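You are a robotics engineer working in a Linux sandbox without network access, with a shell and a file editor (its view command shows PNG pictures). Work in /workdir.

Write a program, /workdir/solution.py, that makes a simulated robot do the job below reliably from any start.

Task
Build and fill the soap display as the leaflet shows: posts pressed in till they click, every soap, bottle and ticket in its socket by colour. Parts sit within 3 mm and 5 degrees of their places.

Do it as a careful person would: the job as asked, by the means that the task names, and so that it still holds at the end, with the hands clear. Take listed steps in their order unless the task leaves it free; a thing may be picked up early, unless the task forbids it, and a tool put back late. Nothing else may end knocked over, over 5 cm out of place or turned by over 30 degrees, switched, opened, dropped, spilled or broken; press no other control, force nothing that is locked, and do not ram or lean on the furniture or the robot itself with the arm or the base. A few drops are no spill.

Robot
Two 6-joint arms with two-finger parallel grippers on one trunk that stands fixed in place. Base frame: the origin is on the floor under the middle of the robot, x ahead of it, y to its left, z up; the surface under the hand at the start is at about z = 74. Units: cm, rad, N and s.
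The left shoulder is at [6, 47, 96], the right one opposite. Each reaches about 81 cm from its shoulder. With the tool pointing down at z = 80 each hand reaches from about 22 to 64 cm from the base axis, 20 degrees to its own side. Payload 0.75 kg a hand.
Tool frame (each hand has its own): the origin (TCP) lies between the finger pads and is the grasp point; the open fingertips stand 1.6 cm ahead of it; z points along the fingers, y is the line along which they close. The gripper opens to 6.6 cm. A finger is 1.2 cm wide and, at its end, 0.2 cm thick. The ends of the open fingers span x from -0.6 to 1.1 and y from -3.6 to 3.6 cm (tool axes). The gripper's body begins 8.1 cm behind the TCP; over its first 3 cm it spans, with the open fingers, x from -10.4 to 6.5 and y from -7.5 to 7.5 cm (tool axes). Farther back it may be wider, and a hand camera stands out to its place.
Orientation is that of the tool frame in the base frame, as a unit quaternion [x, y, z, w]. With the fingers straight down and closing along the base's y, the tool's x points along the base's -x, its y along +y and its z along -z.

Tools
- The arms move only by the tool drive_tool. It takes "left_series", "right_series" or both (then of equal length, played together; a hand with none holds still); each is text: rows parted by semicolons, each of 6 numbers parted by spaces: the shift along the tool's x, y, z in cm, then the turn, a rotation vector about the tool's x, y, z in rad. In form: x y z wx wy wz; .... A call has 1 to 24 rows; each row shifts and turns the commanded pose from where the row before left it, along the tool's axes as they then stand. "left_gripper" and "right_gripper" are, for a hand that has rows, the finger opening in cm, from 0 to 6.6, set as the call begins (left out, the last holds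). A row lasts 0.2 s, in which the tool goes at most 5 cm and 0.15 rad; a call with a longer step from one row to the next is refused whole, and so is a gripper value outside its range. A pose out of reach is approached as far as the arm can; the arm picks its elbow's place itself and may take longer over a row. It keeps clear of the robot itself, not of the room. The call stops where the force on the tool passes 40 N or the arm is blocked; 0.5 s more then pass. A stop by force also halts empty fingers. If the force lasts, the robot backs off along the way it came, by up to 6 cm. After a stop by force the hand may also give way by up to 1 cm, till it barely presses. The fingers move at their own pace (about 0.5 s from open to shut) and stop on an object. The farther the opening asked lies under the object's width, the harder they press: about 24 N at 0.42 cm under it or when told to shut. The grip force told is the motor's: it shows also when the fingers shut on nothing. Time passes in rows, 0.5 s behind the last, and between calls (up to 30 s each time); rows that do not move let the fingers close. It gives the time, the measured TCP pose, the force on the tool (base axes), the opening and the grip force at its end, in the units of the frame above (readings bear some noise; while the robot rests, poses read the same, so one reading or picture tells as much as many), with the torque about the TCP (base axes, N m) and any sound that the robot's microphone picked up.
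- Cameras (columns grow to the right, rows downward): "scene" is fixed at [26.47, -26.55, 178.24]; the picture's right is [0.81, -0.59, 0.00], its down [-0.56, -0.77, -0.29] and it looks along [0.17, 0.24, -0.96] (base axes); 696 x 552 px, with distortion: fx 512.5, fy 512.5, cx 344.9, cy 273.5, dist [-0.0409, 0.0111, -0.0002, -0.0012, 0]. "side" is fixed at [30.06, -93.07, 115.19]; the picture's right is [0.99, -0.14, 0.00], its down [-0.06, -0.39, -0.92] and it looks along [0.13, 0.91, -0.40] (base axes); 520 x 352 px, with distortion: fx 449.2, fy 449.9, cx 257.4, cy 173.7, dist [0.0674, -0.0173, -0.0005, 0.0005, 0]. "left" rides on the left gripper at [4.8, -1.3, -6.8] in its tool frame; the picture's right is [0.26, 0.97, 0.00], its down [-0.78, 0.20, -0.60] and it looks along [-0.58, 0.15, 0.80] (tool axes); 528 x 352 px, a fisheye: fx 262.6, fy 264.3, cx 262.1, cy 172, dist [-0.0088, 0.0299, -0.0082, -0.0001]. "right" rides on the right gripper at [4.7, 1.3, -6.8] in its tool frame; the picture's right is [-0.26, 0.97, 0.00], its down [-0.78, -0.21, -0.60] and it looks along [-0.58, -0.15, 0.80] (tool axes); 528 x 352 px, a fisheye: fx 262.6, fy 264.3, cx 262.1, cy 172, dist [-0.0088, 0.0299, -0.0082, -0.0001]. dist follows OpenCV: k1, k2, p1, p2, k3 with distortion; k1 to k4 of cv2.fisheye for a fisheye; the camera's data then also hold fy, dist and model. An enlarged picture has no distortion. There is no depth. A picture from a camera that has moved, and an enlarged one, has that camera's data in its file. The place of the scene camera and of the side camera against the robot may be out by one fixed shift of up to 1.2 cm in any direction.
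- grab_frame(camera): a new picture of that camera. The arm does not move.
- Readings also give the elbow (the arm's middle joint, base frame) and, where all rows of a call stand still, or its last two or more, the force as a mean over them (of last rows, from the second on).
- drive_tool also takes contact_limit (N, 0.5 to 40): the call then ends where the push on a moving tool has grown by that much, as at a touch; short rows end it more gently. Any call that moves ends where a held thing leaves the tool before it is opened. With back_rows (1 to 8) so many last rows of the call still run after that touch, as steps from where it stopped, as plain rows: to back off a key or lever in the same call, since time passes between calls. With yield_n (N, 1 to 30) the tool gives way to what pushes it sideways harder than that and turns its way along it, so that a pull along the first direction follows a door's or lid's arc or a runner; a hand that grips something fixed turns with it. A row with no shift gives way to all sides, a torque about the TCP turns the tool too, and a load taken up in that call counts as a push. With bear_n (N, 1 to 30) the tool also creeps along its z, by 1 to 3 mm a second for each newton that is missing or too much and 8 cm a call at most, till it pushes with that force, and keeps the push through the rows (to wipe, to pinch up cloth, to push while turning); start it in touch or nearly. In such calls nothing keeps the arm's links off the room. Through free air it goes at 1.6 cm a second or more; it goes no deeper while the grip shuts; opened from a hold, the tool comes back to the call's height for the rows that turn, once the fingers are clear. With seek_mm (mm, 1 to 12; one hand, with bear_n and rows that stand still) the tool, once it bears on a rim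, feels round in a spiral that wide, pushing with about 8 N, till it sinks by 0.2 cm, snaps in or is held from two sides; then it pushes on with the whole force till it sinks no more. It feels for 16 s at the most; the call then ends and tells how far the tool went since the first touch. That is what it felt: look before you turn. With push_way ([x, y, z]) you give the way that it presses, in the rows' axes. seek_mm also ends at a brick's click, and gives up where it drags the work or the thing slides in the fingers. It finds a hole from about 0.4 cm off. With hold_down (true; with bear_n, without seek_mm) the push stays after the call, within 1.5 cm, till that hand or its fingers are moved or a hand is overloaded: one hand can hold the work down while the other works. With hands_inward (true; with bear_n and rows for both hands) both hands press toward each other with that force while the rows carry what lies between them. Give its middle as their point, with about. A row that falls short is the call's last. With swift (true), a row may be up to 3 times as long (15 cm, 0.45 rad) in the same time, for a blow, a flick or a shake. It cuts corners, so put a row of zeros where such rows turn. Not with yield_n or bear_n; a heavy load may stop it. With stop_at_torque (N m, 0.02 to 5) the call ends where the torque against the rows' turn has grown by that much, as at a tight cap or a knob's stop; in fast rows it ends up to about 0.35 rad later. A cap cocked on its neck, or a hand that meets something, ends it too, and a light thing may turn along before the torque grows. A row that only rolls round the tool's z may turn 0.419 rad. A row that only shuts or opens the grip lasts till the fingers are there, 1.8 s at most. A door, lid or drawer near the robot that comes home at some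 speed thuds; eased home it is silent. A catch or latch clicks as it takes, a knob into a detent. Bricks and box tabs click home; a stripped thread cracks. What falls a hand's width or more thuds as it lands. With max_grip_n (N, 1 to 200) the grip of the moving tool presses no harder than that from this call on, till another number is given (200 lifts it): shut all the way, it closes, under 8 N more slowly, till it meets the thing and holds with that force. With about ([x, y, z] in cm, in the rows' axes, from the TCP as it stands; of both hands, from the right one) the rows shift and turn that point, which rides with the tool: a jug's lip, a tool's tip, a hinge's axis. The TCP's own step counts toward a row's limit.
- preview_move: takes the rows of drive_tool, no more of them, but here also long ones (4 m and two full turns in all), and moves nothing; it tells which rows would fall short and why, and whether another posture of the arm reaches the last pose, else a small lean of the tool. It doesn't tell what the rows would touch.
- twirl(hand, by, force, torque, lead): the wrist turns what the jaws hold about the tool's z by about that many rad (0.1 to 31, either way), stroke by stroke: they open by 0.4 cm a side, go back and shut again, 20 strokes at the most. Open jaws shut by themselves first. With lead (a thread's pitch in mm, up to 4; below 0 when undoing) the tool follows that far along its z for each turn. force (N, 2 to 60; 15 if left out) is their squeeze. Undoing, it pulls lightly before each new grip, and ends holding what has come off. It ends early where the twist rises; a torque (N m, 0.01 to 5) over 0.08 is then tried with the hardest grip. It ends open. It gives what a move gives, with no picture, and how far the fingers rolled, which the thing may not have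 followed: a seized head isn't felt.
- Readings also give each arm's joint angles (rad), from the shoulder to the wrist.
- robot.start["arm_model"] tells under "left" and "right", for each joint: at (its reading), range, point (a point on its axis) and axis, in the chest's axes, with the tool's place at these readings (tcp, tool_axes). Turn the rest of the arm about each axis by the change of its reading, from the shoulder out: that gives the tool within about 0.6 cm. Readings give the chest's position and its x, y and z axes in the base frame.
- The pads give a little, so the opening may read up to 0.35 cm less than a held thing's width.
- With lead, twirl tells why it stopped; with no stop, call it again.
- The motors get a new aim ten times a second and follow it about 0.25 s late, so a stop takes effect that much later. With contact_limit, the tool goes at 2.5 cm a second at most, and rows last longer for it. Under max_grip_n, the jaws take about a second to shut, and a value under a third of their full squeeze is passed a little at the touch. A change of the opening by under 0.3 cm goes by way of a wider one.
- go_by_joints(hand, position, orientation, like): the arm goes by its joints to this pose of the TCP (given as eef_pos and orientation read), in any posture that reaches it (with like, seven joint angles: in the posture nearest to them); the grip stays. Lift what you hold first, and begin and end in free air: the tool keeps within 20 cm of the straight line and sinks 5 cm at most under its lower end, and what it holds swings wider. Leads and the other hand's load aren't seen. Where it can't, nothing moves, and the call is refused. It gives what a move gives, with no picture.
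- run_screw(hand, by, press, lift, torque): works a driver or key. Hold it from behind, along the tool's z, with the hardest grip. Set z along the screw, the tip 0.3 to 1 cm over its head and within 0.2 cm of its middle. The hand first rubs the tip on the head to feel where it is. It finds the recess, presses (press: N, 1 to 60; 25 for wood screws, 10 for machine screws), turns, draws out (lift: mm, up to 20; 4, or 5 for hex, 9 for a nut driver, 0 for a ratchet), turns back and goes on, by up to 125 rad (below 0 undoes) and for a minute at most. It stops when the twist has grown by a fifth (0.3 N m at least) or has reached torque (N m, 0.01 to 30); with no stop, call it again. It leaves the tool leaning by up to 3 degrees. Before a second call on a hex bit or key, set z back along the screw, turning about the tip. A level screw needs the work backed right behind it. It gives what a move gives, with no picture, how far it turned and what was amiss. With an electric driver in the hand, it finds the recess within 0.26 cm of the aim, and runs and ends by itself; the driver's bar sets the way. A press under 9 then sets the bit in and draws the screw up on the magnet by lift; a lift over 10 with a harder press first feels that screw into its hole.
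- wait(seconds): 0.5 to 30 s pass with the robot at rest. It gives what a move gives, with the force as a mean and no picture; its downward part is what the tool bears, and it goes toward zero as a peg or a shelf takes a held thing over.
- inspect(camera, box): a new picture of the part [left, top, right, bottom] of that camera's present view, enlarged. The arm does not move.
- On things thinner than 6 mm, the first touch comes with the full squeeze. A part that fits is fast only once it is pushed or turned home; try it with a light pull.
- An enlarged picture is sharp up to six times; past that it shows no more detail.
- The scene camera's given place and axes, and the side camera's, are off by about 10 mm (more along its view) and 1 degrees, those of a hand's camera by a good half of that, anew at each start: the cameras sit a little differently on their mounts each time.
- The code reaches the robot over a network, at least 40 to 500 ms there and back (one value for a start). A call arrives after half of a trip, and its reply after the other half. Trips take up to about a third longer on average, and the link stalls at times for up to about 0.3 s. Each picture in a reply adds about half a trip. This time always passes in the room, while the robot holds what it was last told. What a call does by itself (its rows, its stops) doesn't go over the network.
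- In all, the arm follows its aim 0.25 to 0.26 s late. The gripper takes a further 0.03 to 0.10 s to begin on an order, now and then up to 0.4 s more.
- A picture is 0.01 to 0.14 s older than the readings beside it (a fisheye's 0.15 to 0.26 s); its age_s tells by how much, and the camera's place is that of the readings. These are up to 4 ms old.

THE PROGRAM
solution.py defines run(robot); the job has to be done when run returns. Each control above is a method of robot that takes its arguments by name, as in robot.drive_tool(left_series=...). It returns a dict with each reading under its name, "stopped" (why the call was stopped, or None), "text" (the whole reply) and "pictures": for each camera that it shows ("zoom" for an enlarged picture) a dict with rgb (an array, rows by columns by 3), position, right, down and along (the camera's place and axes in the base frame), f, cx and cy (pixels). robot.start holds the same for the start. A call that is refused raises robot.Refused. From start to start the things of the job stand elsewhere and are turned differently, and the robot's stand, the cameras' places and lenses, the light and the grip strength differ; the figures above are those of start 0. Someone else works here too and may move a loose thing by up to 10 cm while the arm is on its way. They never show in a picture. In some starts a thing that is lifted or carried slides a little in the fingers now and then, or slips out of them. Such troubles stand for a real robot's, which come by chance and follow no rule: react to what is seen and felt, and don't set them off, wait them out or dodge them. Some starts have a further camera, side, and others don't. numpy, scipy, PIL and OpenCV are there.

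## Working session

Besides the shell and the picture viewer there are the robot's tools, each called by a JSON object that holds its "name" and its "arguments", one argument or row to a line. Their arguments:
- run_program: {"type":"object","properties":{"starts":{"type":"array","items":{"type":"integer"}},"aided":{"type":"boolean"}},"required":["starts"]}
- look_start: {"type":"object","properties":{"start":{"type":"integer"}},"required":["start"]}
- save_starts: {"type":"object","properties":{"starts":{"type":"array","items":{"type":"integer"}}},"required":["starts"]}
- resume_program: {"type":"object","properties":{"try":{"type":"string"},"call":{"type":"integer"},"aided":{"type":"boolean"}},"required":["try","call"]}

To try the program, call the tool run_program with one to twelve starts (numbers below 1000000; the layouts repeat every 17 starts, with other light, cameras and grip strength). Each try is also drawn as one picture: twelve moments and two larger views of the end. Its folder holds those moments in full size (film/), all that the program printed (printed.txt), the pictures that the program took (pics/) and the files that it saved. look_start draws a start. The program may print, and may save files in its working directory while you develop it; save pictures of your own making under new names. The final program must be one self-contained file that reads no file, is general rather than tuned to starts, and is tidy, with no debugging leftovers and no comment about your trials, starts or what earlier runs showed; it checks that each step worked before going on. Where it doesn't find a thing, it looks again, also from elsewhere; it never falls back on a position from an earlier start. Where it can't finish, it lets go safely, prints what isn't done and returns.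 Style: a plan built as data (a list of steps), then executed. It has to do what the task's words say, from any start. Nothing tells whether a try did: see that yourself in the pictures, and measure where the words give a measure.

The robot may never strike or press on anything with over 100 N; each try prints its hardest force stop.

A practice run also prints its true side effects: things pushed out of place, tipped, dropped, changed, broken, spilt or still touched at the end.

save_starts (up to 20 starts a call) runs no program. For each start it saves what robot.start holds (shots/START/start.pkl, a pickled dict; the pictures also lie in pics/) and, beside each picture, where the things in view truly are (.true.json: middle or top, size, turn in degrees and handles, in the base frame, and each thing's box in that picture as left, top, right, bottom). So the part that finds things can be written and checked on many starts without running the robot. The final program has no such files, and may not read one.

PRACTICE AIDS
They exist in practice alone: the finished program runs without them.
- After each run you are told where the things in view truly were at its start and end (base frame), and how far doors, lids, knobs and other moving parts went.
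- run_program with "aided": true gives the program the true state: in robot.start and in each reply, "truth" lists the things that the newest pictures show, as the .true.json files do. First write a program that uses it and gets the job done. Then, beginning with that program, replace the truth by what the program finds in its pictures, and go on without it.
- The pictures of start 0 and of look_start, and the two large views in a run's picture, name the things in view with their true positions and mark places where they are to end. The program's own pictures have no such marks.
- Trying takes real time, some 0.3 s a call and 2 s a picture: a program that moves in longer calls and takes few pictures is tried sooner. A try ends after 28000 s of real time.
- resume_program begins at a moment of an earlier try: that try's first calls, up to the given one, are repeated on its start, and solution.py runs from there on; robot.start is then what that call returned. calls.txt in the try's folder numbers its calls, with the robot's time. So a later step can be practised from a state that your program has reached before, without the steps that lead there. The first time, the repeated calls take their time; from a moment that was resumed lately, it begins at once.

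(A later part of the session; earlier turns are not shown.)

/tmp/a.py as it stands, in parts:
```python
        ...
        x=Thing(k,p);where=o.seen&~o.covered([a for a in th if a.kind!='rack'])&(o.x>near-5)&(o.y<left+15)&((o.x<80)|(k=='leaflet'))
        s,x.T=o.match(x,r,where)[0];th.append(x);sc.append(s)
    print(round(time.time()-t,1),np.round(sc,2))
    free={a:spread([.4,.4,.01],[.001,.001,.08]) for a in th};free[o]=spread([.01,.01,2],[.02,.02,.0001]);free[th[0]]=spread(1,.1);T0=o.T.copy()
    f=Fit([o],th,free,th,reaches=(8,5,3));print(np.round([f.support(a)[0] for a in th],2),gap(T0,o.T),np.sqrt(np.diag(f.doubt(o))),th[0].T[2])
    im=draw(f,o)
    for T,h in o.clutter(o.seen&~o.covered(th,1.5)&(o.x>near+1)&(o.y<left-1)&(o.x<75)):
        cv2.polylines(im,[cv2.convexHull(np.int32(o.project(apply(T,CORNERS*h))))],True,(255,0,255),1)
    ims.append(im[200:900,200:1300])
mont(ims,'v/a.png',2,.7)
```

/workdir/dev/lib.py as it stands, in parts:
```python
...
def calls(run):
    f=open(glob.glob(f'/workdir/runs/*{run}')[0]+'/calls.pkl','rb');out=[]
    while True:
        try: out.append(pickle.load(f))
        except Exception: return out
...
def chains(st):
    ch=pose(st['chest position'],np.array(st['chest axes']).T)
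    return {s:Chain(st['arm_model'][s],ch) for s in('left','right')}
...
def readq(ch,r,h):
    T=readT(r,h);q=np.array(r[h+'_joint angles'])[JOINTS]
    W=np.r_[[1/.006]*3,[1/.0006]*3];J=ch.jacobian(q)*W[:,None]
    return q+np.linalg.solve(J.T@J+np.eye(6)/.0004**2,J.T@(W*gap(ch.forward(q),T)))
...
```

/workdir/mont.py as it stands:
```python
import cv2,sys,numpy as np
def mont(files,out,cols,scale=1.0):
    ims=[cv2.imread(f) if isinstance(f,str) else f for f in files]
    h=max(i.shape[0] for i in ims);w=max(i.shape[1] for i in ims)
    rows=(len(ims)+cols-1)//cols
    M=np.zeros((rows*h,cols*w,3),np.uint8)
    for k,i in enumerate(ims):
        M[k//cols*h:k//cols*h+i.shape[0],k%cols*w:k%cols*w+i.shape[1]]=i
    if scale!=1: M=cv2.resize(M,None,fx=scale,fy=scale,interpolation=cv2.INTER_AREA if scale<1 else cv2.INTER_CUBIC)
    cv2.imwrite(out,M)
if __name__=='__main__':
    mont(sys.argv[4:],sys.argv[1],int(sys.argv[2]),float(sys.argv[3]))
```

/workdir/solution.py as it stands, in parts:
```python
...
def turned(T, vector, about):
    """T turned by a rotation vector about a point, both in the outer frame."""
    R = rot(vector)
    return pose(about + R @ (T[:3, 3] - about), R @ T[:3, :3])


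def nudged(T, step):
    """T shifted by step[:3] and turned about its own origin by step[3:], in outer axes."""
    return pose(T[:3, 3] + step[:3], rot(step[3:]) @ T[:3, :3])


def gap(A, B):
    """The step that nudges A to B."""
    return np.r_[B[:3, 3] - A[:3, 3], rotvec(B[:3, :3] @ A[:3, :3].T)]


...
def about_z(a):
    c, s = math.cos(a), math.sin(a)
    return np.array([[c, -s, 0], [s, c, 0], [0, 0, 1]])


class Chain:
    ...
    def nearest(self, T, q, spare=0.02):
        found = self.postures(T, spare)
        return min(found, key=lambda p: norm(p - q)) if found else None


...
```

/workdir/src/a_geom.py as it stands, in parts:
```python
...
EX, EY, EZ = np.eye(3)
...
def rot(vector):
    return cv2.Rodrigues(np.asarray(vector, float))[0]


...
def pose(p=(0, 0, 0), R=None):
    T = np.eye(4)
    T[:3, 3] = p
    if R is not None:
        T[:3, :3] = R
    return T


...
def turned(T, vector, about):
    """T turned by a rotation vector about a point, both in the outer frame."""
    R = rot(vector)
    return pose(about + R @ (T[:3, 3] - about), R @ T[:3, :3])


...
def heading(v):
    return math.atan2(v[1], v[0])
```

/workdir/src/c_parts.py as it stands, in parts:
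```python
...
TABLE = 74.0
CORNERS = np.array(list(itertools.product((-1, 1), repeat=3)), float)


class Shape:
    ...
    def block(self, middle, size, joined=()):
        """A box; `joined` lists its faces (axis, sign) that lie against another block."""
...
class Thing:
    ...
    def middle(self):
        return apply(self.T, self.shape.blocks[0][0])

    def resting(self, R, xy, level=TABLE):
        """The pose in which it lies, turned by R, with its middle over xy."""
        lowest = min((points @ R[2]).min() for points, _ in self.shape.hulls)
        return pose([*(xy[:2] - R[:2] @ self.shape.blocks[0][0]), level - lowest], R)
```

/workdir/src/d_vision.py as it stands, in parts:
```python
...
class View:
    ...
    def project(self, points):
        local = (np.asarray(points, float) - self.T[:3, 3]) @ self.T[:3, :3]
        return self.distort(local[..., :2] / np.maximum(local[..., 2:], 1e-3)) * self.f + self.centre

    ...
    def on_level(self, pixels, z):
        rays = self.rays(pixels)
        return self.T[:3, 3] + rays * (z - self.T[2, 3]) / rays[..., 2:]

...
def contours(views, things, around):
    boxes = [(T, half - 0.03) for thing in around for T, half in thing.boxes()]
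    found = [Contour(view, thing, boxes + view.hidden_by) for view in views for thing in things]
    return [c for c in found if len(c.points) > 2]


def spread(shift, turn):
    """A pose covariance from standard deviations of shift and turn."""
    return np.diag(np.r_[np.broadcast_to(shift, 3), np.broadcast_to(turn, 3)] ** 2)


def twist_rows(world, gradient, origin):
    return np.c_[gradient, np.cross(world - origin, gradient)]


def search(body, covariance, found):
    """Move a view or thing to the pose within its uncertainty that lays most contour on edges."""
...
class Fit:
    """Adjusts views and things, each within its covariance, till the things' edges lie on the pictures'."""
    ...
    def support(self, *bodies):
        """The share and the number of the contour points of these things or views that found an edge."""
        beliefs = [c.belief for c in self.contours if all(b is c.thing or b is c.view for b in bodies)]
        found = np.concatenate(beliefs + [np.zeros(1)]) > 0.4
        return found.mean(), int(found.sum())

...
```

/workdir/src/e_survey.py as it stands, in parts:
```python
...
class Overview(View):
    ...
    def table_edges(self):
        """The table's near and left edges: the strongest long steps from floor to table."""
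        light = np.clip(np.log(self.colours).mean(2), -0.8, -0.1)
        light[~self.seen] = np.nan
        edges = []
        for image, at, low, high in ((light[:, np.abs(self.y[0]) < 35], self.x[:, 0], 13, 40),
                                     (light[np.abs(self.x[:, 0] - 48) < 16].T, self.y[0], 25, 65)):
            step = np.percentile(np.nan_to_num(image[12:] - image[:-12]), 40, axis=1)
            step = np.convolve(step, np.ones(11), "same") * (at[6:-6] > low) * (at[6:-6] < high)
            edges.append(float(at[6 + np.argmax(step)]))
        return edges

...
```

View /workdir/v/a.png

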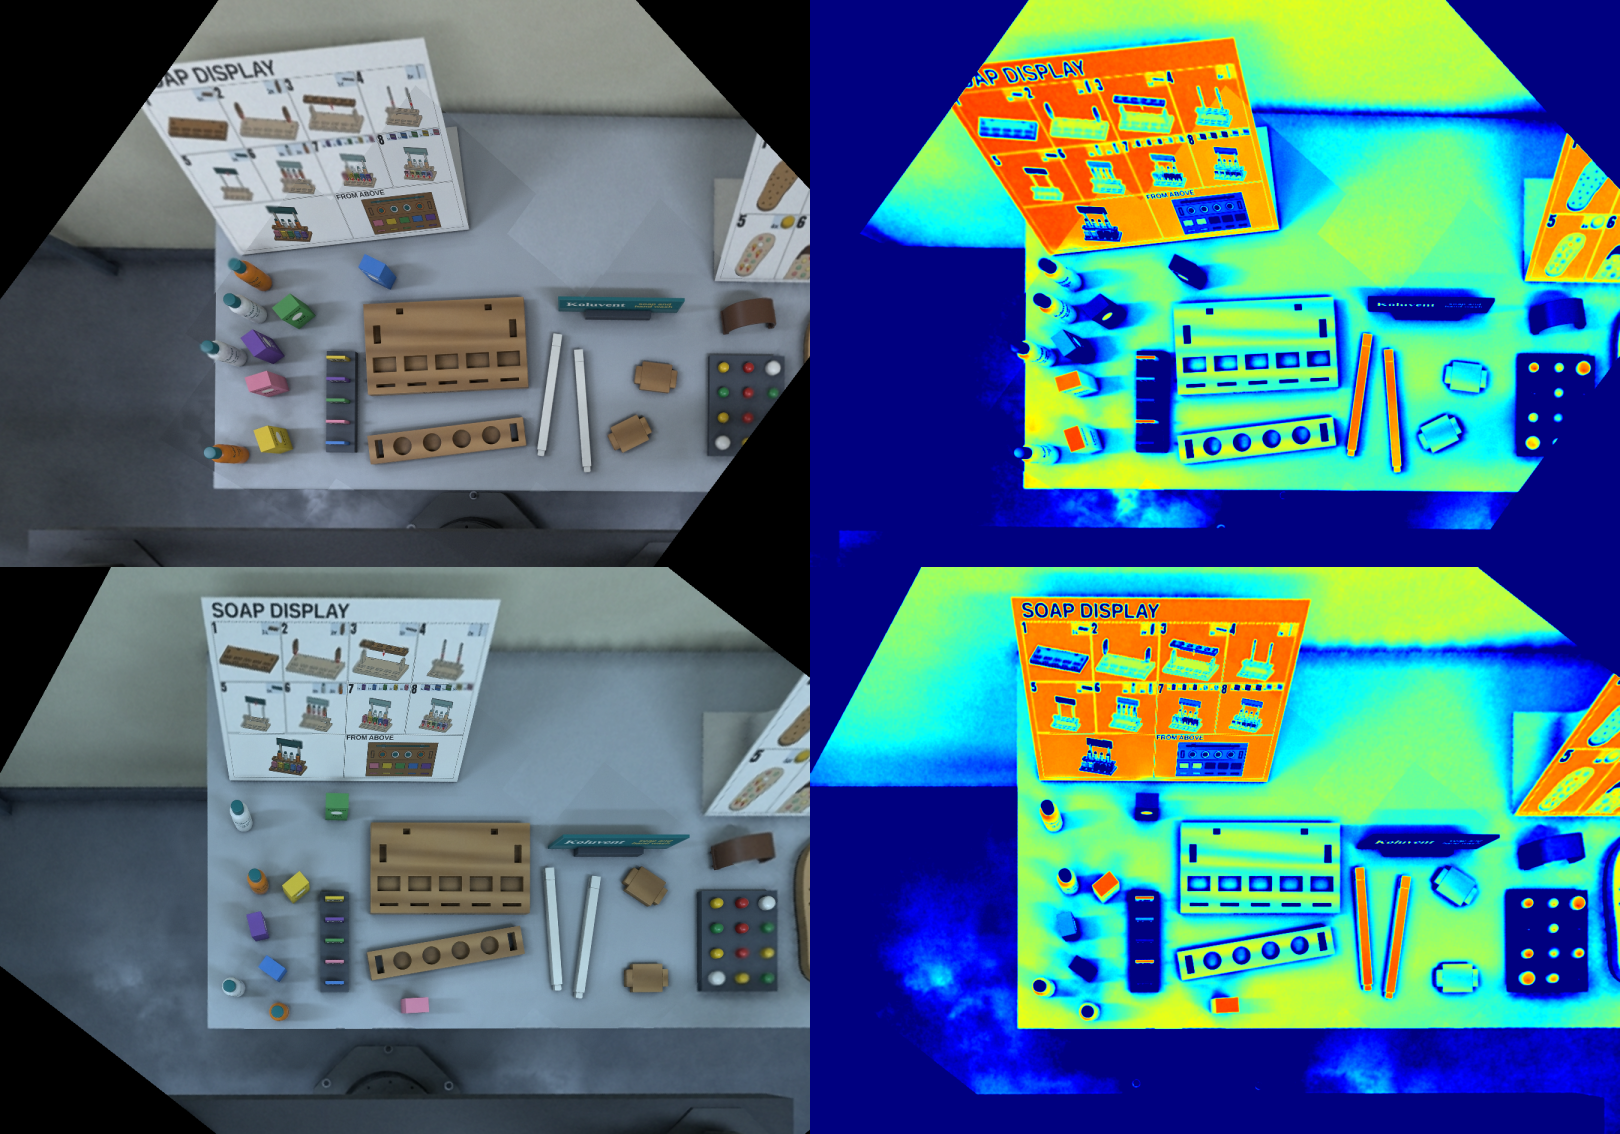

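```bash
cd /workdir && python3 - <<'E'
s=open('src/e_survey.py').read()
s=s.replace("((light[:, np.abs(self.y[0]) < 35]","((-light[:, np.abs(self.y[0]) < 35]")
open('src/e_survey.py','w').write(s)
s=open('/tmp/a.py').read()
s=s.replace("th.append(x);sc.append(s)\n","""th.append(x);sc.append(s)
        if k=='base':
            best=[]
            for T in (x.T,turned(x.T,np.pi*EZ,x.middle())):
                x.T=T;cov=spread([.4,.4,2],[.02,.02,.05]);search(x,cov,contours([o],[x],[x]));f=Fit([o],[x],{x:cov},[x]);best.append((f.support(x)[0],x.T))
            x.T=max(best,key=lambda b:b[0])[1];print([b[0] for b in best],x.T[2,3])
            x.T=x.resting(about_z(heading(x.T[:3,0])),o.on_level(o.project(x.T[:3,3]),76.2))
""")
open('/tmp/a.py','w').write(s)
E
rm v/a.png; python3 /tmp/a.py
```

```text
0 24.33333396911621 40.22222137451172
[np.float64(0.3631578947368421), np.float64(0.8319327731092437)] 76.04735921534117
10.2 [0.59 0.96 0.9  0.61 0.72 0.91 0.89 0.88 0.81 0.84 0.85 0.8  0.69 0.44 0.56 0.66 0.54 0.65 0.47 0.43 0.24 0.73 0.7 ]
[0.89 0.83 0.75 0.8  0.43 0.78 0.61 0.94 0.9  0.91 0.85 0.88 0.61 0.2  0.6  0.54 0.6  0.63 0.42 0.7  0.17 0.87 0.87] [ 0.001  0.007  0.367 -0.005  0.001  0.   ] [0.01  0.01  0.058 0.001 0.001 0.   ] [-0.01  -0.51   0.86  75.708]
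3 26.55555534362793 37.33333206176758
[np.float64(0.9333333333333333), np.float64(0.40634920634920635)] 72.60524047580563
8.1 [0.53 0.93 0.84 0.56 0.74 0.89 0.88 0.86 0.79 0.84 0.75 0.79 0.59 0.5  0.59 0.52 0.57 0.59 0.54 0.45 0.45 0.74 0.69]
[0.95 0.93 0.66 0.53 0.8  0.77 0.63 0.91 0.93 0.9  0.73 0.87 0.56 0.51 0.59 0.56 0.61 0.63 0.79 0.78 0.85 0.98 0.99] [ 0.001 -0.001  4.212 -0.005 -0.003  0.   ] [0.01  0.01  0.072 0.001 0.001 0.   ] [ 0.023 -0.497  0.868 75.059]
6 25.66666603088379 39.77777862548828
[np.float64(0.3492063492063492), np.float64(0.9333333333333333)] 76.48498953739745
7.6 [0.61 0.96 0.9  0.56 0.74 0.89 0.89 0.89 0.81 0.87 0.87 0.81 0.8  0.88 0.8  0.57 0.85 0.57 0.55 0.51 0.47 0.57 0.53]
[0.54 0.93 0.8  0.5  0.28 0.71 0.71 0.65 0.49 0.79 0.94 0.56 0.63 0.97 0.56 0.46 0.56 0.82 0.53 0.8  0.78 0.86 0.98] [ 0.002 -0.001  0.072  0.001  0.001  0.   ] [0.01  0.01  0.057 0.001 0.001 0.   ] [-0.014 -0.489  0.872 75.044]
9 24.77777862548828 46.77777862548828
[np.float64(0.453781512605042), np.float64(0.9663865546218487)] 75.24376103059572
9.7 [0.49 0.95 0.88 0.68 0.75 0.88 0.88 0.87 0.78 0.85 0.81 0.8  0.56 0.43 0.53 0.57 0.52 0.59 0.51 0.37 0.33 0.71 0.6 ]
[0.94 0.97 0.83 0.74 0.39 0.6  0.67 0.94 0.96 0.62 0.94 0.75 0.47 0.36 0.51 0.61 0.55 0.84 0.68 0.73 0.21 0.99 0.86] [ 0.003  0.     1.316 -0.002  0.004 -0.   ] [0.01  0.01  0.055 0.001 0.001 0.   ] [ 0.012 -0.524  0.852 75.281]
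11 29.55555534362793 41.66666793823242
[np.float64(0.35789473684210527), np.float64(0.8319327731092437)] 75.77534007796227
8.9 [0.63 0.95 0.9  0.61 0.73 0.89 0.88 0.89 0.81 0.85 0.87 0.83 0.76 0.49 0.64 0.81 0.6  0.62 0.59 0.57 0.54 0.61 0.59]
[0.99 0.83 0.75 0.77 0.72 0.6  0.78 0.99 0.69 0.96 0.98 0.64 0.73 0.57 0.68 0.56 0.68 0.8  0.89 0.84 0.72 0.85 0.83] [0.002 0.    0.736 0.    0.002 0.   ] [0.01  0.01  0.063 0.001 0.001 0.   ] [-0.004 -0.521  0.854 75.417]
16 16.66666603088379 36.77777862548828
[np.float64(0.8825396825396825), np.float64(0.38095238095238093)] 75.97615075885336
8.8 [0.6  0.95 0.9  0.46 0.72 0.9  0.89 0.87 0.8  0.86 0.79 0.79 0.58 0.47 0.54 0.44 0.48 0.65 0.48 0.47 0.33 0.62 0.55]
[0.91 0.89 0.95 0.53 0.53 0.58 0.48 0.9  0.83 0.65 0.89 0.83 0.55 0.57 0.59 0.51 0.57 0.82 0.73 0.68 0.74 0.89 0.95] [-0.001  0.003  0.491 -0.003 -0.001 -0.   ] [0.01  0.01  0.054 0.001 0.001 0.   ] [-0.003 -0.511  0.86  75.062]
```

View /workdir/v/a.png

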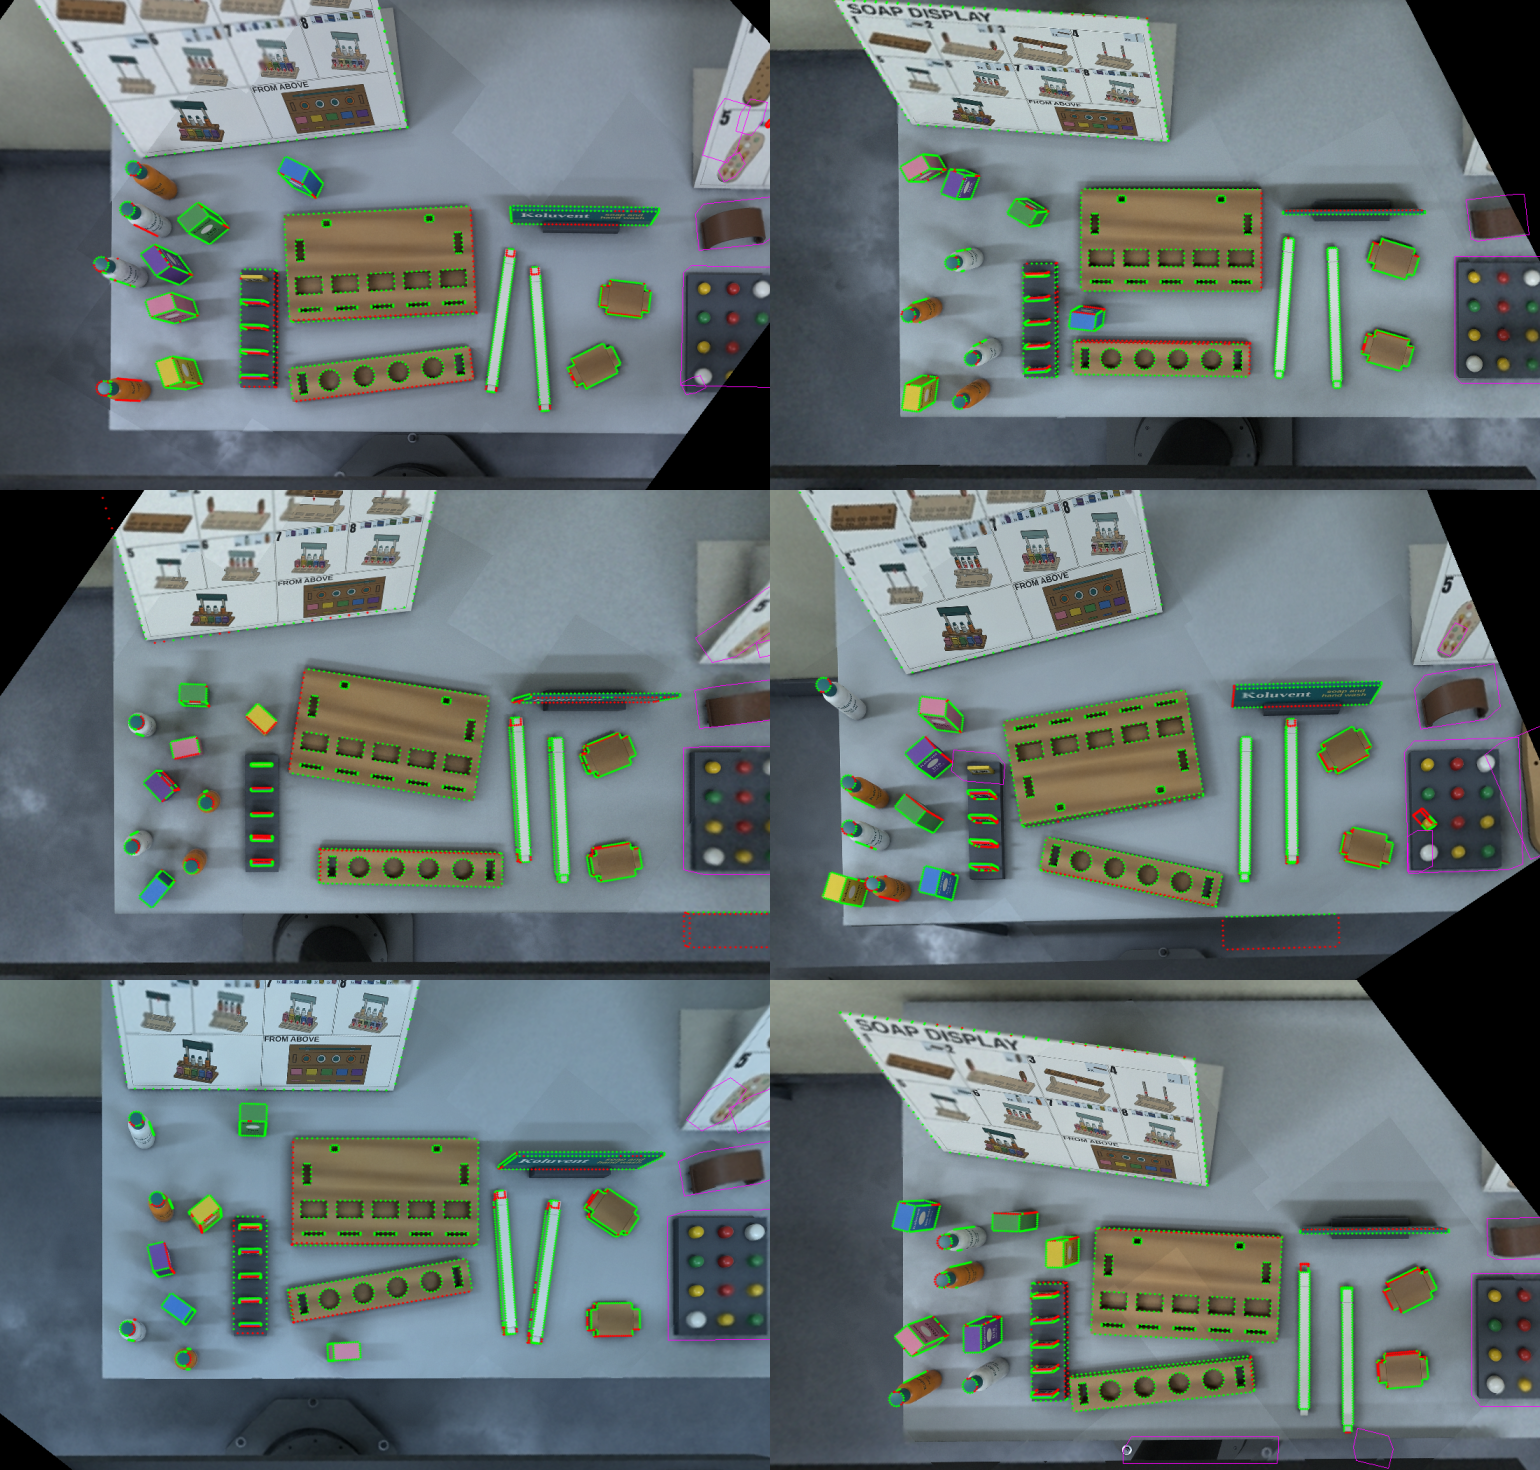

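```bash
cd /workdir && cat > /tmp/b.py <<'E'
exec(open('/workdir/dev/lib.py').read())
C=calls('007_start0');CH=chains(C[0][2]);cmd={};q0=None;i=0
for n,k,r in C[1:]:
    if n=='go_by_joints': h=k['hand'];cmd[h]=pose(k['position'],Rotation.from_quat(k['orientation']).as_matrix());q0=None
    elif n=='drive_tool':
        for row in k[h+'_series'].split(';'):
            v=np.array(row.split(),float);cmd[h]=cmd[h]@pose(v[:3],rot(v[3:]))
    if 'time' in r:
        ch=CH[h];q=readq(ch,r,h);qc=ch.nearest(cmd[h],q)
        if q0 is None:q0=qc
        i+=1
        if i<60: print(n[:2],len(k.get(h+'_series','').split(';')),' '.join('%5.1f'%v for v in (qc-q0)*1000),'|',' '.join('%5.1f'%v for v in (q-q0)*1000))
E
python3 /tmp/b.py
```

```text
go 1   0.0   0.0   0.0   0.0   0.0   0.0 |   4.7  26.5  -0.5  -1.8   6.2   1.9
go 1   0.0   0.0   0.0   0.0   0.0   0.0 |   1.5  23.1  -2.7  -4.8  12.5   4.2
wa 1   0.0   0.0   0.0   0.0   0.0   0.0 |   1.4  22.7   2.0  -2.1   4.6   0.6
dr 3  50.0  50.0  50.0  50.0  50.0  50.0 |  44.0  53.0  56.3  47.0  44.8  37.9
wa 1  50.0  50.0  50.0  50.0  50.0  50.0 |  43.6  53.1  58.1  48.7  45.3  38.2
wa 1  50.0  50.0  50.0  50.0  50.0  50.0 |  44.3  54.1  59.8  49.2  45.8  38.2
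dr 3   0.0   0.0  -0.0   0.0  -0.0   0.0 |   0.1  25.3  14.8   0.6   8.5   3.3
wa 1   0.0   0.0  -0.0   0.0  -0.0   0.0 |  -0.6  23.1  13.5  -0.3   4.5   3.2
dr 9   0.0  -0.0   0.0  -0.0  -0.0   0.0 |  -0.9  18.3   6.8  -0.1   2.6  -3.9
wa 1   0.0  -0.0   0.0  -0.0  -0.0   0.0 |  -1.2  18.0   7.2   0.1   2.9  -3.4
dr 3 -50.0 -50.0 -50.0 -50.0 -50.0 -50.0 | -50.8 -21.5 -36.1 -43.5 -41.0 -48.0
wa 1 -50.0 -50.0 -50.0 -50.0 -50.0 -50.0 | -50.7 -22.4 -38.0 -43.6 -40.9 -47.9
wa 1 -50.0 -50.0 -50.0 -50.0 -50.0 -50.0 | -51.7 -23.8 -40.4 -42.8 -41.0 -49.5
dr 3   0.0  -0.0   0.0  -0.0  -0.0   0.0 |  -8.3   7.1  -0.3   0.1   1.0 -10.9
wa 1   0.0  -0.0   0.0  -0.0  -0.0   0.0 |  -7.8   7.6   0.5   0.0   1.6 -10.8
dr 9   0.0  -0.0   0.0  -0.0  -0.0   0.0 |  -2.6  15.8   6.7  -0.1   0.3  -2.5
wa 1   0.0  -0.0   0.0  -0.0  -0.0   0.0 |  -2.6  16.4   5.9   0.5   1.0  -2.5
dr 10   0.0  -0.0   0.0  -0.0  -0.0   0.0 |   3.1   2.7   4.0  -2.0   0.3  -0.3
wa 1   0.0  -0.0   0.0  -0.0  -0.0   0.0 |   3.8   4.5   5.1  -3.1  -0.6   1.2
dr 8   0.0  -0.0   0.0  -0.0  -0.0   0.0 |   0.0  -8.4  18.0   0.5  -2.9  -7.3
wa 1   0.0  -0.0   0.0  -0.0  -0.0   0.0 |   0.5  -5.2  19.4   0.3  -3.7  -5.9
go 1   0.0   0.0   0.0   0.0   0.0   0.0 |  -3.5  16.0   7.7   8.9  11.2  -9.7
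wa 1   0.0   0.0   0.0   0.0   0.0   0.0 |  -3.2  18.1   2.7   7.1  11.8  -9.5
dr 3  50.0  50.0  50.0  50.0  50.0  50.0 |  47.6  65.3  45.9  54.3  51.2  42.4
wa 1  50.0  50.0  50.0  50.0  50.0  50.0 |  47.8  65.7  48.6  54.6  51.3  44.0
wa 1  50.0  50.0  50.0  50.0  50.0  50.0 |  48.4  67.7  48.4  53.0  54.1  44.2
dr 3   0.0  -0.0   0.0  -0.0  -0.0   0.0 |   4.6  43.3  18.9   6.8   6.7   9.2
wa 1   0.0  -0.0   0.0  -0.0  -0.0   0.0 |   3.9  39.6  19.3   5.4  -1.3   7.9
dr 9  -0.0  -0.0   0.0   0.0  -0.0  -0.0 |   1.1  34.4   8.1   3.5   7.0   1.1
wa 1  -0.0  -0.0   0.0   0.0  -0.0  -0.0 |   1.2  33.9   6.6   2.2   7.4   1.3
dr 3 -50.0 -50.0 -50.0 -50.0 -50.0 -50.0 | -48.3  -9.4 -30.0 -45.1 -42.1 -45.0
wa 1 -50.0 -50.0 -50.0 -50.0 -50.0 -50.0 | -48.4 -11.2 -29.9 -50.2 -44.7 -44.6
wa 1 -50.0 -50.0 -50.0 -50.0 -50.0 -50.0 | -48.0 -13.0 -32.0 -51.5 -45.3 -44.3
dr 3  -0.0  -0.0   0.0   0.0  -0.0  -0.0 |   0.1   9.6   8.2  -5.1  -1.4  -2.5
wa 1  -0.0  -0.0   0.0   0.0  -0.0  -0.0 |   0.4  10.5   8.6  -5.0  -1.6  -2.3
dr 9  -0.0   0.0  -0.0   0.0   0.0  -0.0 |  -1.5  19.7   7.9   5.9   0.3  -1.0
wa 1  -0.0   0.0  -0.0   0.0   0.0  -0.0 |  -1.5  20.1   8.3   6.0   0.4  -1.0
```

```bash
cd /workdir && cat > src/a_geom.py <<'E'
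import copy
import itertools
import math
from collections import namedtuple

import cv2
import numpy as np
from scipy.optimize import least_squares
from scipy.spatial.transform import Rotation

cv2.setNumThreads(1)

# ---------------------------------------------------------------- geometry (cm, rad)

EX, EY, EZ = np.eye(3)
CORNERS = np.array(list(itertools.product((-1, 1), repeat=3)), float)


def unit(v):
    v = np.asarray(v, float)
    return v / np.maximum(np.linalg.norm(v, axis=-1, keepdims=True), 1e-12)


def norm(v):
    return float(np.linalg.norm(v))


def rot(vector):
    return cv2.Rodrigues(np.asarray(vector, float))[0]


def rotvec(R):
    return Rotation.from_matrix(R).as_rotvec()


def about(axis, angles):
    """Rotations about the axis number 0, 1 or 2."""
    i, j = (axis + 1) % 3, (axis + 2) % 3
    R = np.zeros((*np.shape(angles), 3, 3))
    R[..., axis, axis] = 1
    R[..., i, i] = R[..., j, j] = np.cos(angles)
    R[..., j, i] = np.sin(angles)
    R[..., i, j] = -R[..., j, i]
    return R


def about_y(angles):
    return about(1, angles)


def about_z(angles):
    return about(2, angles)


def pose(p=(0, 0, 0), R=np.eye(3)):
    T = np.zeros((*np.broadcast_shapes(np.shape(p)[:-1], np.shape(R)[:-2]), 4, 4))
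    T[..., :3, :3], T[..., :3, 3], T[..., 3, 3] = R, p, 1
    return T


def inv(T):
    return np.linalg.inv(T)


def apply(T, points):
    return np.asarray(points, float) @ T[:3, :3].T + T[:3, 3]


def shifted(T, by):
    return pose(T[..., :3, 3] + by, T[..., :3, :3])


def turned(T, vector, centre):
    """T turned by a rotation vector about a point, both in the outer frame."""
    R = rot(vector)
    return pose(centre + R @ (T[:3, 3] - centre), R @ T[:3, :3])


def nudged(T, step):
    """T shifted by step[:3] and turned about its own origin by step[3:], in outer axes."""
    return pose(T[:3, 3] + step[:3], rot(step[3:]) @ T[:3, :3])


def gap(A, B):
    """The step that nudges A to B."""
    turn = rotvec(B[..., :3, :3] @ np.swapaxes(A[..., :3, :3], -1, -2))
    return np.concatenate([B[..., :3, 3] - A[..., :3, 3], turn], -1)


def wrap(angle, period=2 * math.pi):
    return (angle + period / 2) % period - period / 2


def heading(v):
    return math.atan2(v[1], v[0])


def excess(value, free, unit_cost):
    """A cost that is nothing up to `free` and grows squarely from there, through 1 at `unit_cost`."""
    return np.maximum((value - free) / (unit_cost - free), 0) ** 2


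def box(x, y, z):
    """The pose and half sizes of the box that spans three ranges."""
    low, high = np.array([x, y, z], float).T
    return pose((low + high) / 2), np.abs(high - low) / 2


def stacked(boxes):
    return np.array([T for T, _ in boxes]), np.array([half for _, half in boxes])


def clearance(poses, halves, obstacles, cap=3.0):
    """For each row of box poses, a lower bound of the distance to the nearest of the stacked obstacles."""
    A, a = poses.reshape(-1, 4, 4), np.broadcast_to(halves, (*poses.shape[:-2], 3)).reshape(-1, 3)
    B, b = obstacles
    span_a, span_b = (np.einsum("nij,nj->ni", np.abs(T[:, :3, :3]), half) for T, half in ((A, a), (B, b)))
    near = np.ones((len(A), len(B)), bool)
    for k in range(3):
        near &= np.abs(A[:, k, 3, None] - B[:, k, 3]) < span_a[:, k, None] + span_b[:, k] + cap
    least = np.full(len(A), float(cap))
    pairs = np.argwhere(near)
    for start in range(0, len(pairs), 20000):
        i, j = pairs[start:start + 20000].T
        for crossed in (False, True):
            P, Q = A[i, :3, :3], B[j, :3, :3]
            axes = np.concatenate([P, Q], 2).transpose(0, 2, 1)
            if crossed:
                across = np.cross(axes[:, :3, None], axes[:, None, 3:]).reshape(-1, 9, 3)
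                axes = np.concatenate([axes, unit(across + 1e-7 * EZ)], 1)
            apart = (np.abs(axes @ (B[j, :3, 3:] - A[i, :3, 3:])) - np.abs(axes @ P) @ a[i, :, None]
                     - np.abs(axes @ Q) @ b[j, :, None]).max((1, 2))
            i, j, apart = i[apart < cap], j[apart < cap], apart[apart < cap]
        np.minimum.at(least, i, apart)
    return least.reshape(poses.shape[:-2]).min(-1)
E
cat > src/b_kin.py <<'E'


# ---------------------------------------------------------------- arm kinematics

JOINTS = [0, 1, 3, 4, 5, 6]  # the third of the seven readings is a locked joint


class Chain:
    """Waist, shoulder, elbow and a roll-pitch-roll wrist, sized from the robot's own arm model."""

    def __init__(self, model, chest):
        points = np.array(model["point"], float)[JOINTS]
        at = np.array(model["at"], float)[JOINTS]
        self.limits = np.array(model["range"], float)[JOINTS]
        mirror = float(np.sign(model["axis"][0][2]))
        self.signs = np.array([mirror, 1, 1, mirror, 1, mirror])
        self.zero = np.zeros(6)
        self.root = chest @ pose(points[1])
        upper = about_z(-mirror * at[0]) @ (points[2] - points[1])
        self.upper = norm(upper)
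        self.crook = math.atan2(upper[0], upper[2]) - at[1]
        self.fore = norm(points[4] - points[2])
        self.hand = norm(np.array(model["tcp"]) - points[4])

    def with_errors(self, errors):
        """The same chain with six offsets to its joint readings and six to its mounting."""
        chain = copy.copy(self)
        chain.zero, chain.root = errors[:6], nudged(self.root, errors[6:12])
        return chain

    def frames(self, q):
        """The poses of the upper arm at the shoulder, the forearm at the elbow, and the tool."""
        q = np.moveaxis((q + self.zero) * self.signs, -1, 0)
        waist, shoulder = self.root[:3, :3] @ about_z(q[0]), self.root[:3, 3]
        upper = waist @ about_y(q[1] + self.crook)
        fore = waist @ about_y(q[1] + q[2]) @ about_z(q[3])
        tool = fore @ about_y(q[4]) @ about_z(q[5])
        elbow = shoulder + self.upper * upper[..., 2]
        tcp = elbow + self.fore * fore[..., 2] + self.hand * tool[..., 2]
        return pose(shoulder, upper), pose(elbow, fore), pose(tcp, tool)

    def forward(self, q):
        return self.frames(q)[2]

    def axes(self, q):
        """The tool pose, a point on each joint's axis, and the axes."""
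        upper, fore, tool = self.frames(q)
        points = np.array([upper[:3, 3]] * 2 + [fore[:3, 3]] + [apply(tool, -self.hand * EZ)] * 3)
        axes = np.array([self.root[:3, 2], upper[:3, 1], upper[:3, 1], fore[:3, 2], fore[:3, 1], tool[:3, 2]])
        return tool, points, axes * self.signs[:, None]

    def jacobian(self, q):
        tool, points, axes = self.axes(q)
        return np.vstack([np.cross(axes, tool[:3, 3] - points).T, axes.T])

    def weight(self, q):
        """The torque (N m) that the arm's own weight puts on each joint."""
        tool, points, axes = self.axes(q)
        masses = ((0.9, points[2], 2), (0.5, points[3], 3), (0.8, apply(tool, (-1, 0, -10)), 6))
        return sum(0.0981 * mass * np.sum(np.cross(EZ, centre - points) * axes, 1) * (np.arange(6) < joints)
                   for mass, centre, joints in masses)

    def postures(self, T):
        """Both joint sets, wrist flipped and not, for each tool pose; the arm is straight where it falls short."""
        T = inv(self.root) @ T
        x, y, z = np.moveaxis(T[..., :3, 3] - self.hand * T[..., :3, 2], -1, 0)
        cosine = (x * x + y * y + z * z - self.upper ** 2 - self.fore ** 2) / (2 * self.upper * self.fore)
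        waist, bend = np.arctan2(y, x), np.arccos(np.clip(cosine, -1, 1))
        lean = np.arctan2(np.hypot(x, y), z) - np.arctan2(self.fore * np.sin(bend), self.upper + self.fore * np.cos(bend))
        W = about_y(-lean - bend) @ about_z(-waist) @ T[..., :3, :3]
        pitch = np.arccos(np.clip(W[..., 2, 2], -1, 1))
        first, last = np.arctan2(W[..., 1, 2], W[..., 0, 2]), np.arctan2(W[..., 2, 1], -W[..., 2, 0])
        both = [np.stack([waist, lean - self.crook, bend + self.crook, wrap(first + flip), sign * pitch, wrap(last + flip)], -1)
                for flip, sign in ((0, 1), (math.pi, -1))]
        return np.stack(both, -2) * self.signs - self.zero

    def nearest(self, T, q):
        return min(self.postures(T), key=lambda other: norm(other - q))

    def room(self, q):
        """How far the joints are from their limits and the elbow from straight."""
        room = np.minimum(q - self.limits[:, 0], self.limits[:, 1] - q).min(-1)
        return np.minimum(room, q[..., 2] - self.crook - 0.25)

    def strain(self, q):
        """The cost of working in a posture: stretched out, near a limit, or with a straight wrist."""
        room, pitch = self.room(q), np.minimum(np.abs(q[..., 4]), np.abs(q[..., 4] + self.zero[4]))
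        cost = excess(q[..., 2] - self.crook, 1.3, 0.6) + excess(room, 0.4, 0.18) + excess(pitch, 0.7, 0.35)
        return np.where((room > 0.1) & (pitch > 0.2), cost, np.inf)


def finger_boxes(opening):
    steps = (((-0.7, 0.7), 0.0, 0.5, (0.8, 1.6)), ((-1.1, 1.0), 0.0, 0.9, (-0.2, 0.8)), ((-1.7, 1.3), 0.1, 1.6, (-1.5, -0.2)),
             ((-2.5, 1.8), 0.2, 2.5, (-3.2, -1.5)), ((-3.3, 2.3), 0.3, 2.8, (-8.1, -3.2)))
    return [box(x, (side * (opening / 2 + inner), side * (opening / 2 + outer)), z)
            for x, inner, outer, z in steps for side in (-1, 1)]


PALM_BOXES = [box((-4.4, 2.8), (-7.7, 7.7), (-11.6, -7.9)), box((-3.6, 3.3), (-3.1, 3.1), (-23.0, -11.6)),
              box((-12.2, -3.6), (-2.7, 2.7), (-15.0, -9.2))]
CAMERA_BOX = box((2.8, 6.8), (-2.9, 2.9), (-11.0, -6.3))
FOREARM_BOX, UPPER_ARM_BOX = box((-3.5, 3.5), (-4.2, 4.2), (-3, 30)), box((-4, 6), (-5, 5), (0, 33))


def hand_boxes(opening):
    return finger_boxes(opening) + PALM_BOXES + [CAMERA_BOX]
E
python3 - <<'E'
s=open('/workdir/src/c_parts.py').read()
s=s.replace('CORNERS = np.array(list(itertools.product((-1, 1), repeat=3)), float)\n','')
open('/workdir/src/c_parts.py','w').write(s)
s=open('/workdir/src/d_vision.py').read()
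old=s[s.index('def spread('):s.index('def twist_rows')]
s=s.replace(old,'''def spread(shift, turn, frame=np.eye(4), origin=None):
    """The covariance of a pose at `origin` that may shift and turn by so much along and about a frame's axes."""
    R, lever = frame[:3, :3], np.zeros(3) if origin is None else origin - frame[:3, 3]
    M = np.block([[R, np.cross(R.T, lever).T], [np.zeros((3, 3)), R]])
    return M * np.r_[np.broadcast_to(shift, 3), np.broadcast_to(turn, 3)] ** 2 @ M.T


''')
open('/workdir/src/d_vision.py','w').write(s)
E
python3 - <<'E'
import pickle
st=pickle.load(open('/workdir/shots/0/start.pkl','rb'))
print(st['arm_model']['left']['range'])
print({k:(v if k!='rgb' else 0) for k,v in st['pictures']['left'].items()})
for n in range(17):
    st=pickle.load(open(f'/workdir/shots/{n}/start.pkl','rb'));print(n,st['left_eef_pos'],st['right_eef_pos'],[round(v) for v in st['pictures']['scene']['position']],[round(v) for v in st['pictures']['side']['position']])
E
```

```text
[[-3.05433, 3.05433], [-1.81514, 1.22173], [0.0, 0.0], [0.03491, 3.10669], [-3.05433, 3.05433], [-1.8326, 2.19911], [-3.05433, 3.05433]]
{'position': array([ 29.27,   8.37, 107.97]), 'right': array([-0.2514,  0.9676,  0.0211]), 'down': array([0.7849, 0.1912, 0.5895]), 'along': array([ 0.5664,  0.1648, -0.8074]), 'f': 262.6, 'cx': 262.1, 'cy': 172.0, 'fy': 264.3, 'dist': array([-0.0088,  0.0299, -0.0082, -0.0001]), 'model': 'fisheye', 'age_s': 0.204, 'rgb': 0}
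0 [33.99, 9.69, 101.22] [36.92, -19.26, 99.14] [26, -27, 178] [30, -93, 115]
1 [35.11, 68.57, 102.27] [36.03, -21.15, 102.38] [18, -15, 193] [19, -90, 124]
2 [37.41, 25.73, 98.52] [34.13, -8.7, 100.22] [1, -30, 207] [19, -113, 135]
3 [33.98, 9.56, 104.04] [36.5, -20.28, 104.24] [63, -24, 216] [33, 81, 129]
4 [37.38, 18.55, 99.28] [37.04, -19.21, 97.61] [22, -13, 179] [-1, 105, 139]
5 [26.3, 12.16, 108.04] [32.72, -13.29, 100.9] [26, 8, 180] [29, 84, 110]
6 [32.99, 12.59, 99.14] [33.22, -11.91, 97.88] [48, 17, 179] [16, -115, 140]
7 [39.59, 33.54, 97.94] [28.26, -5.48, 105.63] [22, -17, 176] [5, 85, 115]
8 [32.85, 13.06, 99.98] [26.63, -11.36, 107.83] [67, 3, 184] [17, 84, 128]
9 [36.3, 20.65, 99.43] [33.86, -9.56, 98.43] [16, -11, 178] [6, -110, 138]
10 [37.38, 18.74, 101.96] [31.98, -14.88, 101.24] [20, -13, 182] [12, 116, 130]
11 [27.03, 10.38, 107.35] [37.53, -18.3, 98.18] [32, 20, 182] [13, 117, 126]
12 [40.62, 26.38, 100.04] [28.19, -6.02, 106.62] [27, 0, 182] [7, 83, 118]
13 [36.11, 21.05, 97.66] [33.56, -10.59, 95.42] [27, -26, 175] [31, -80, 125]
14 [33.2, 12.17, 104.71] [33.37, -11.35, 103.61] [47, -6, 182] [23, -92, 109]
15 [32.7, 13.49, 103.88] [32.48, -13.79, 105.0] [53, 0, 184] [39, 79, 124]
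16 [28.19, 6.58, 105.64] [35.73, -26.96, 106.46] [61, -26, 176] [29, 77, 119]
```

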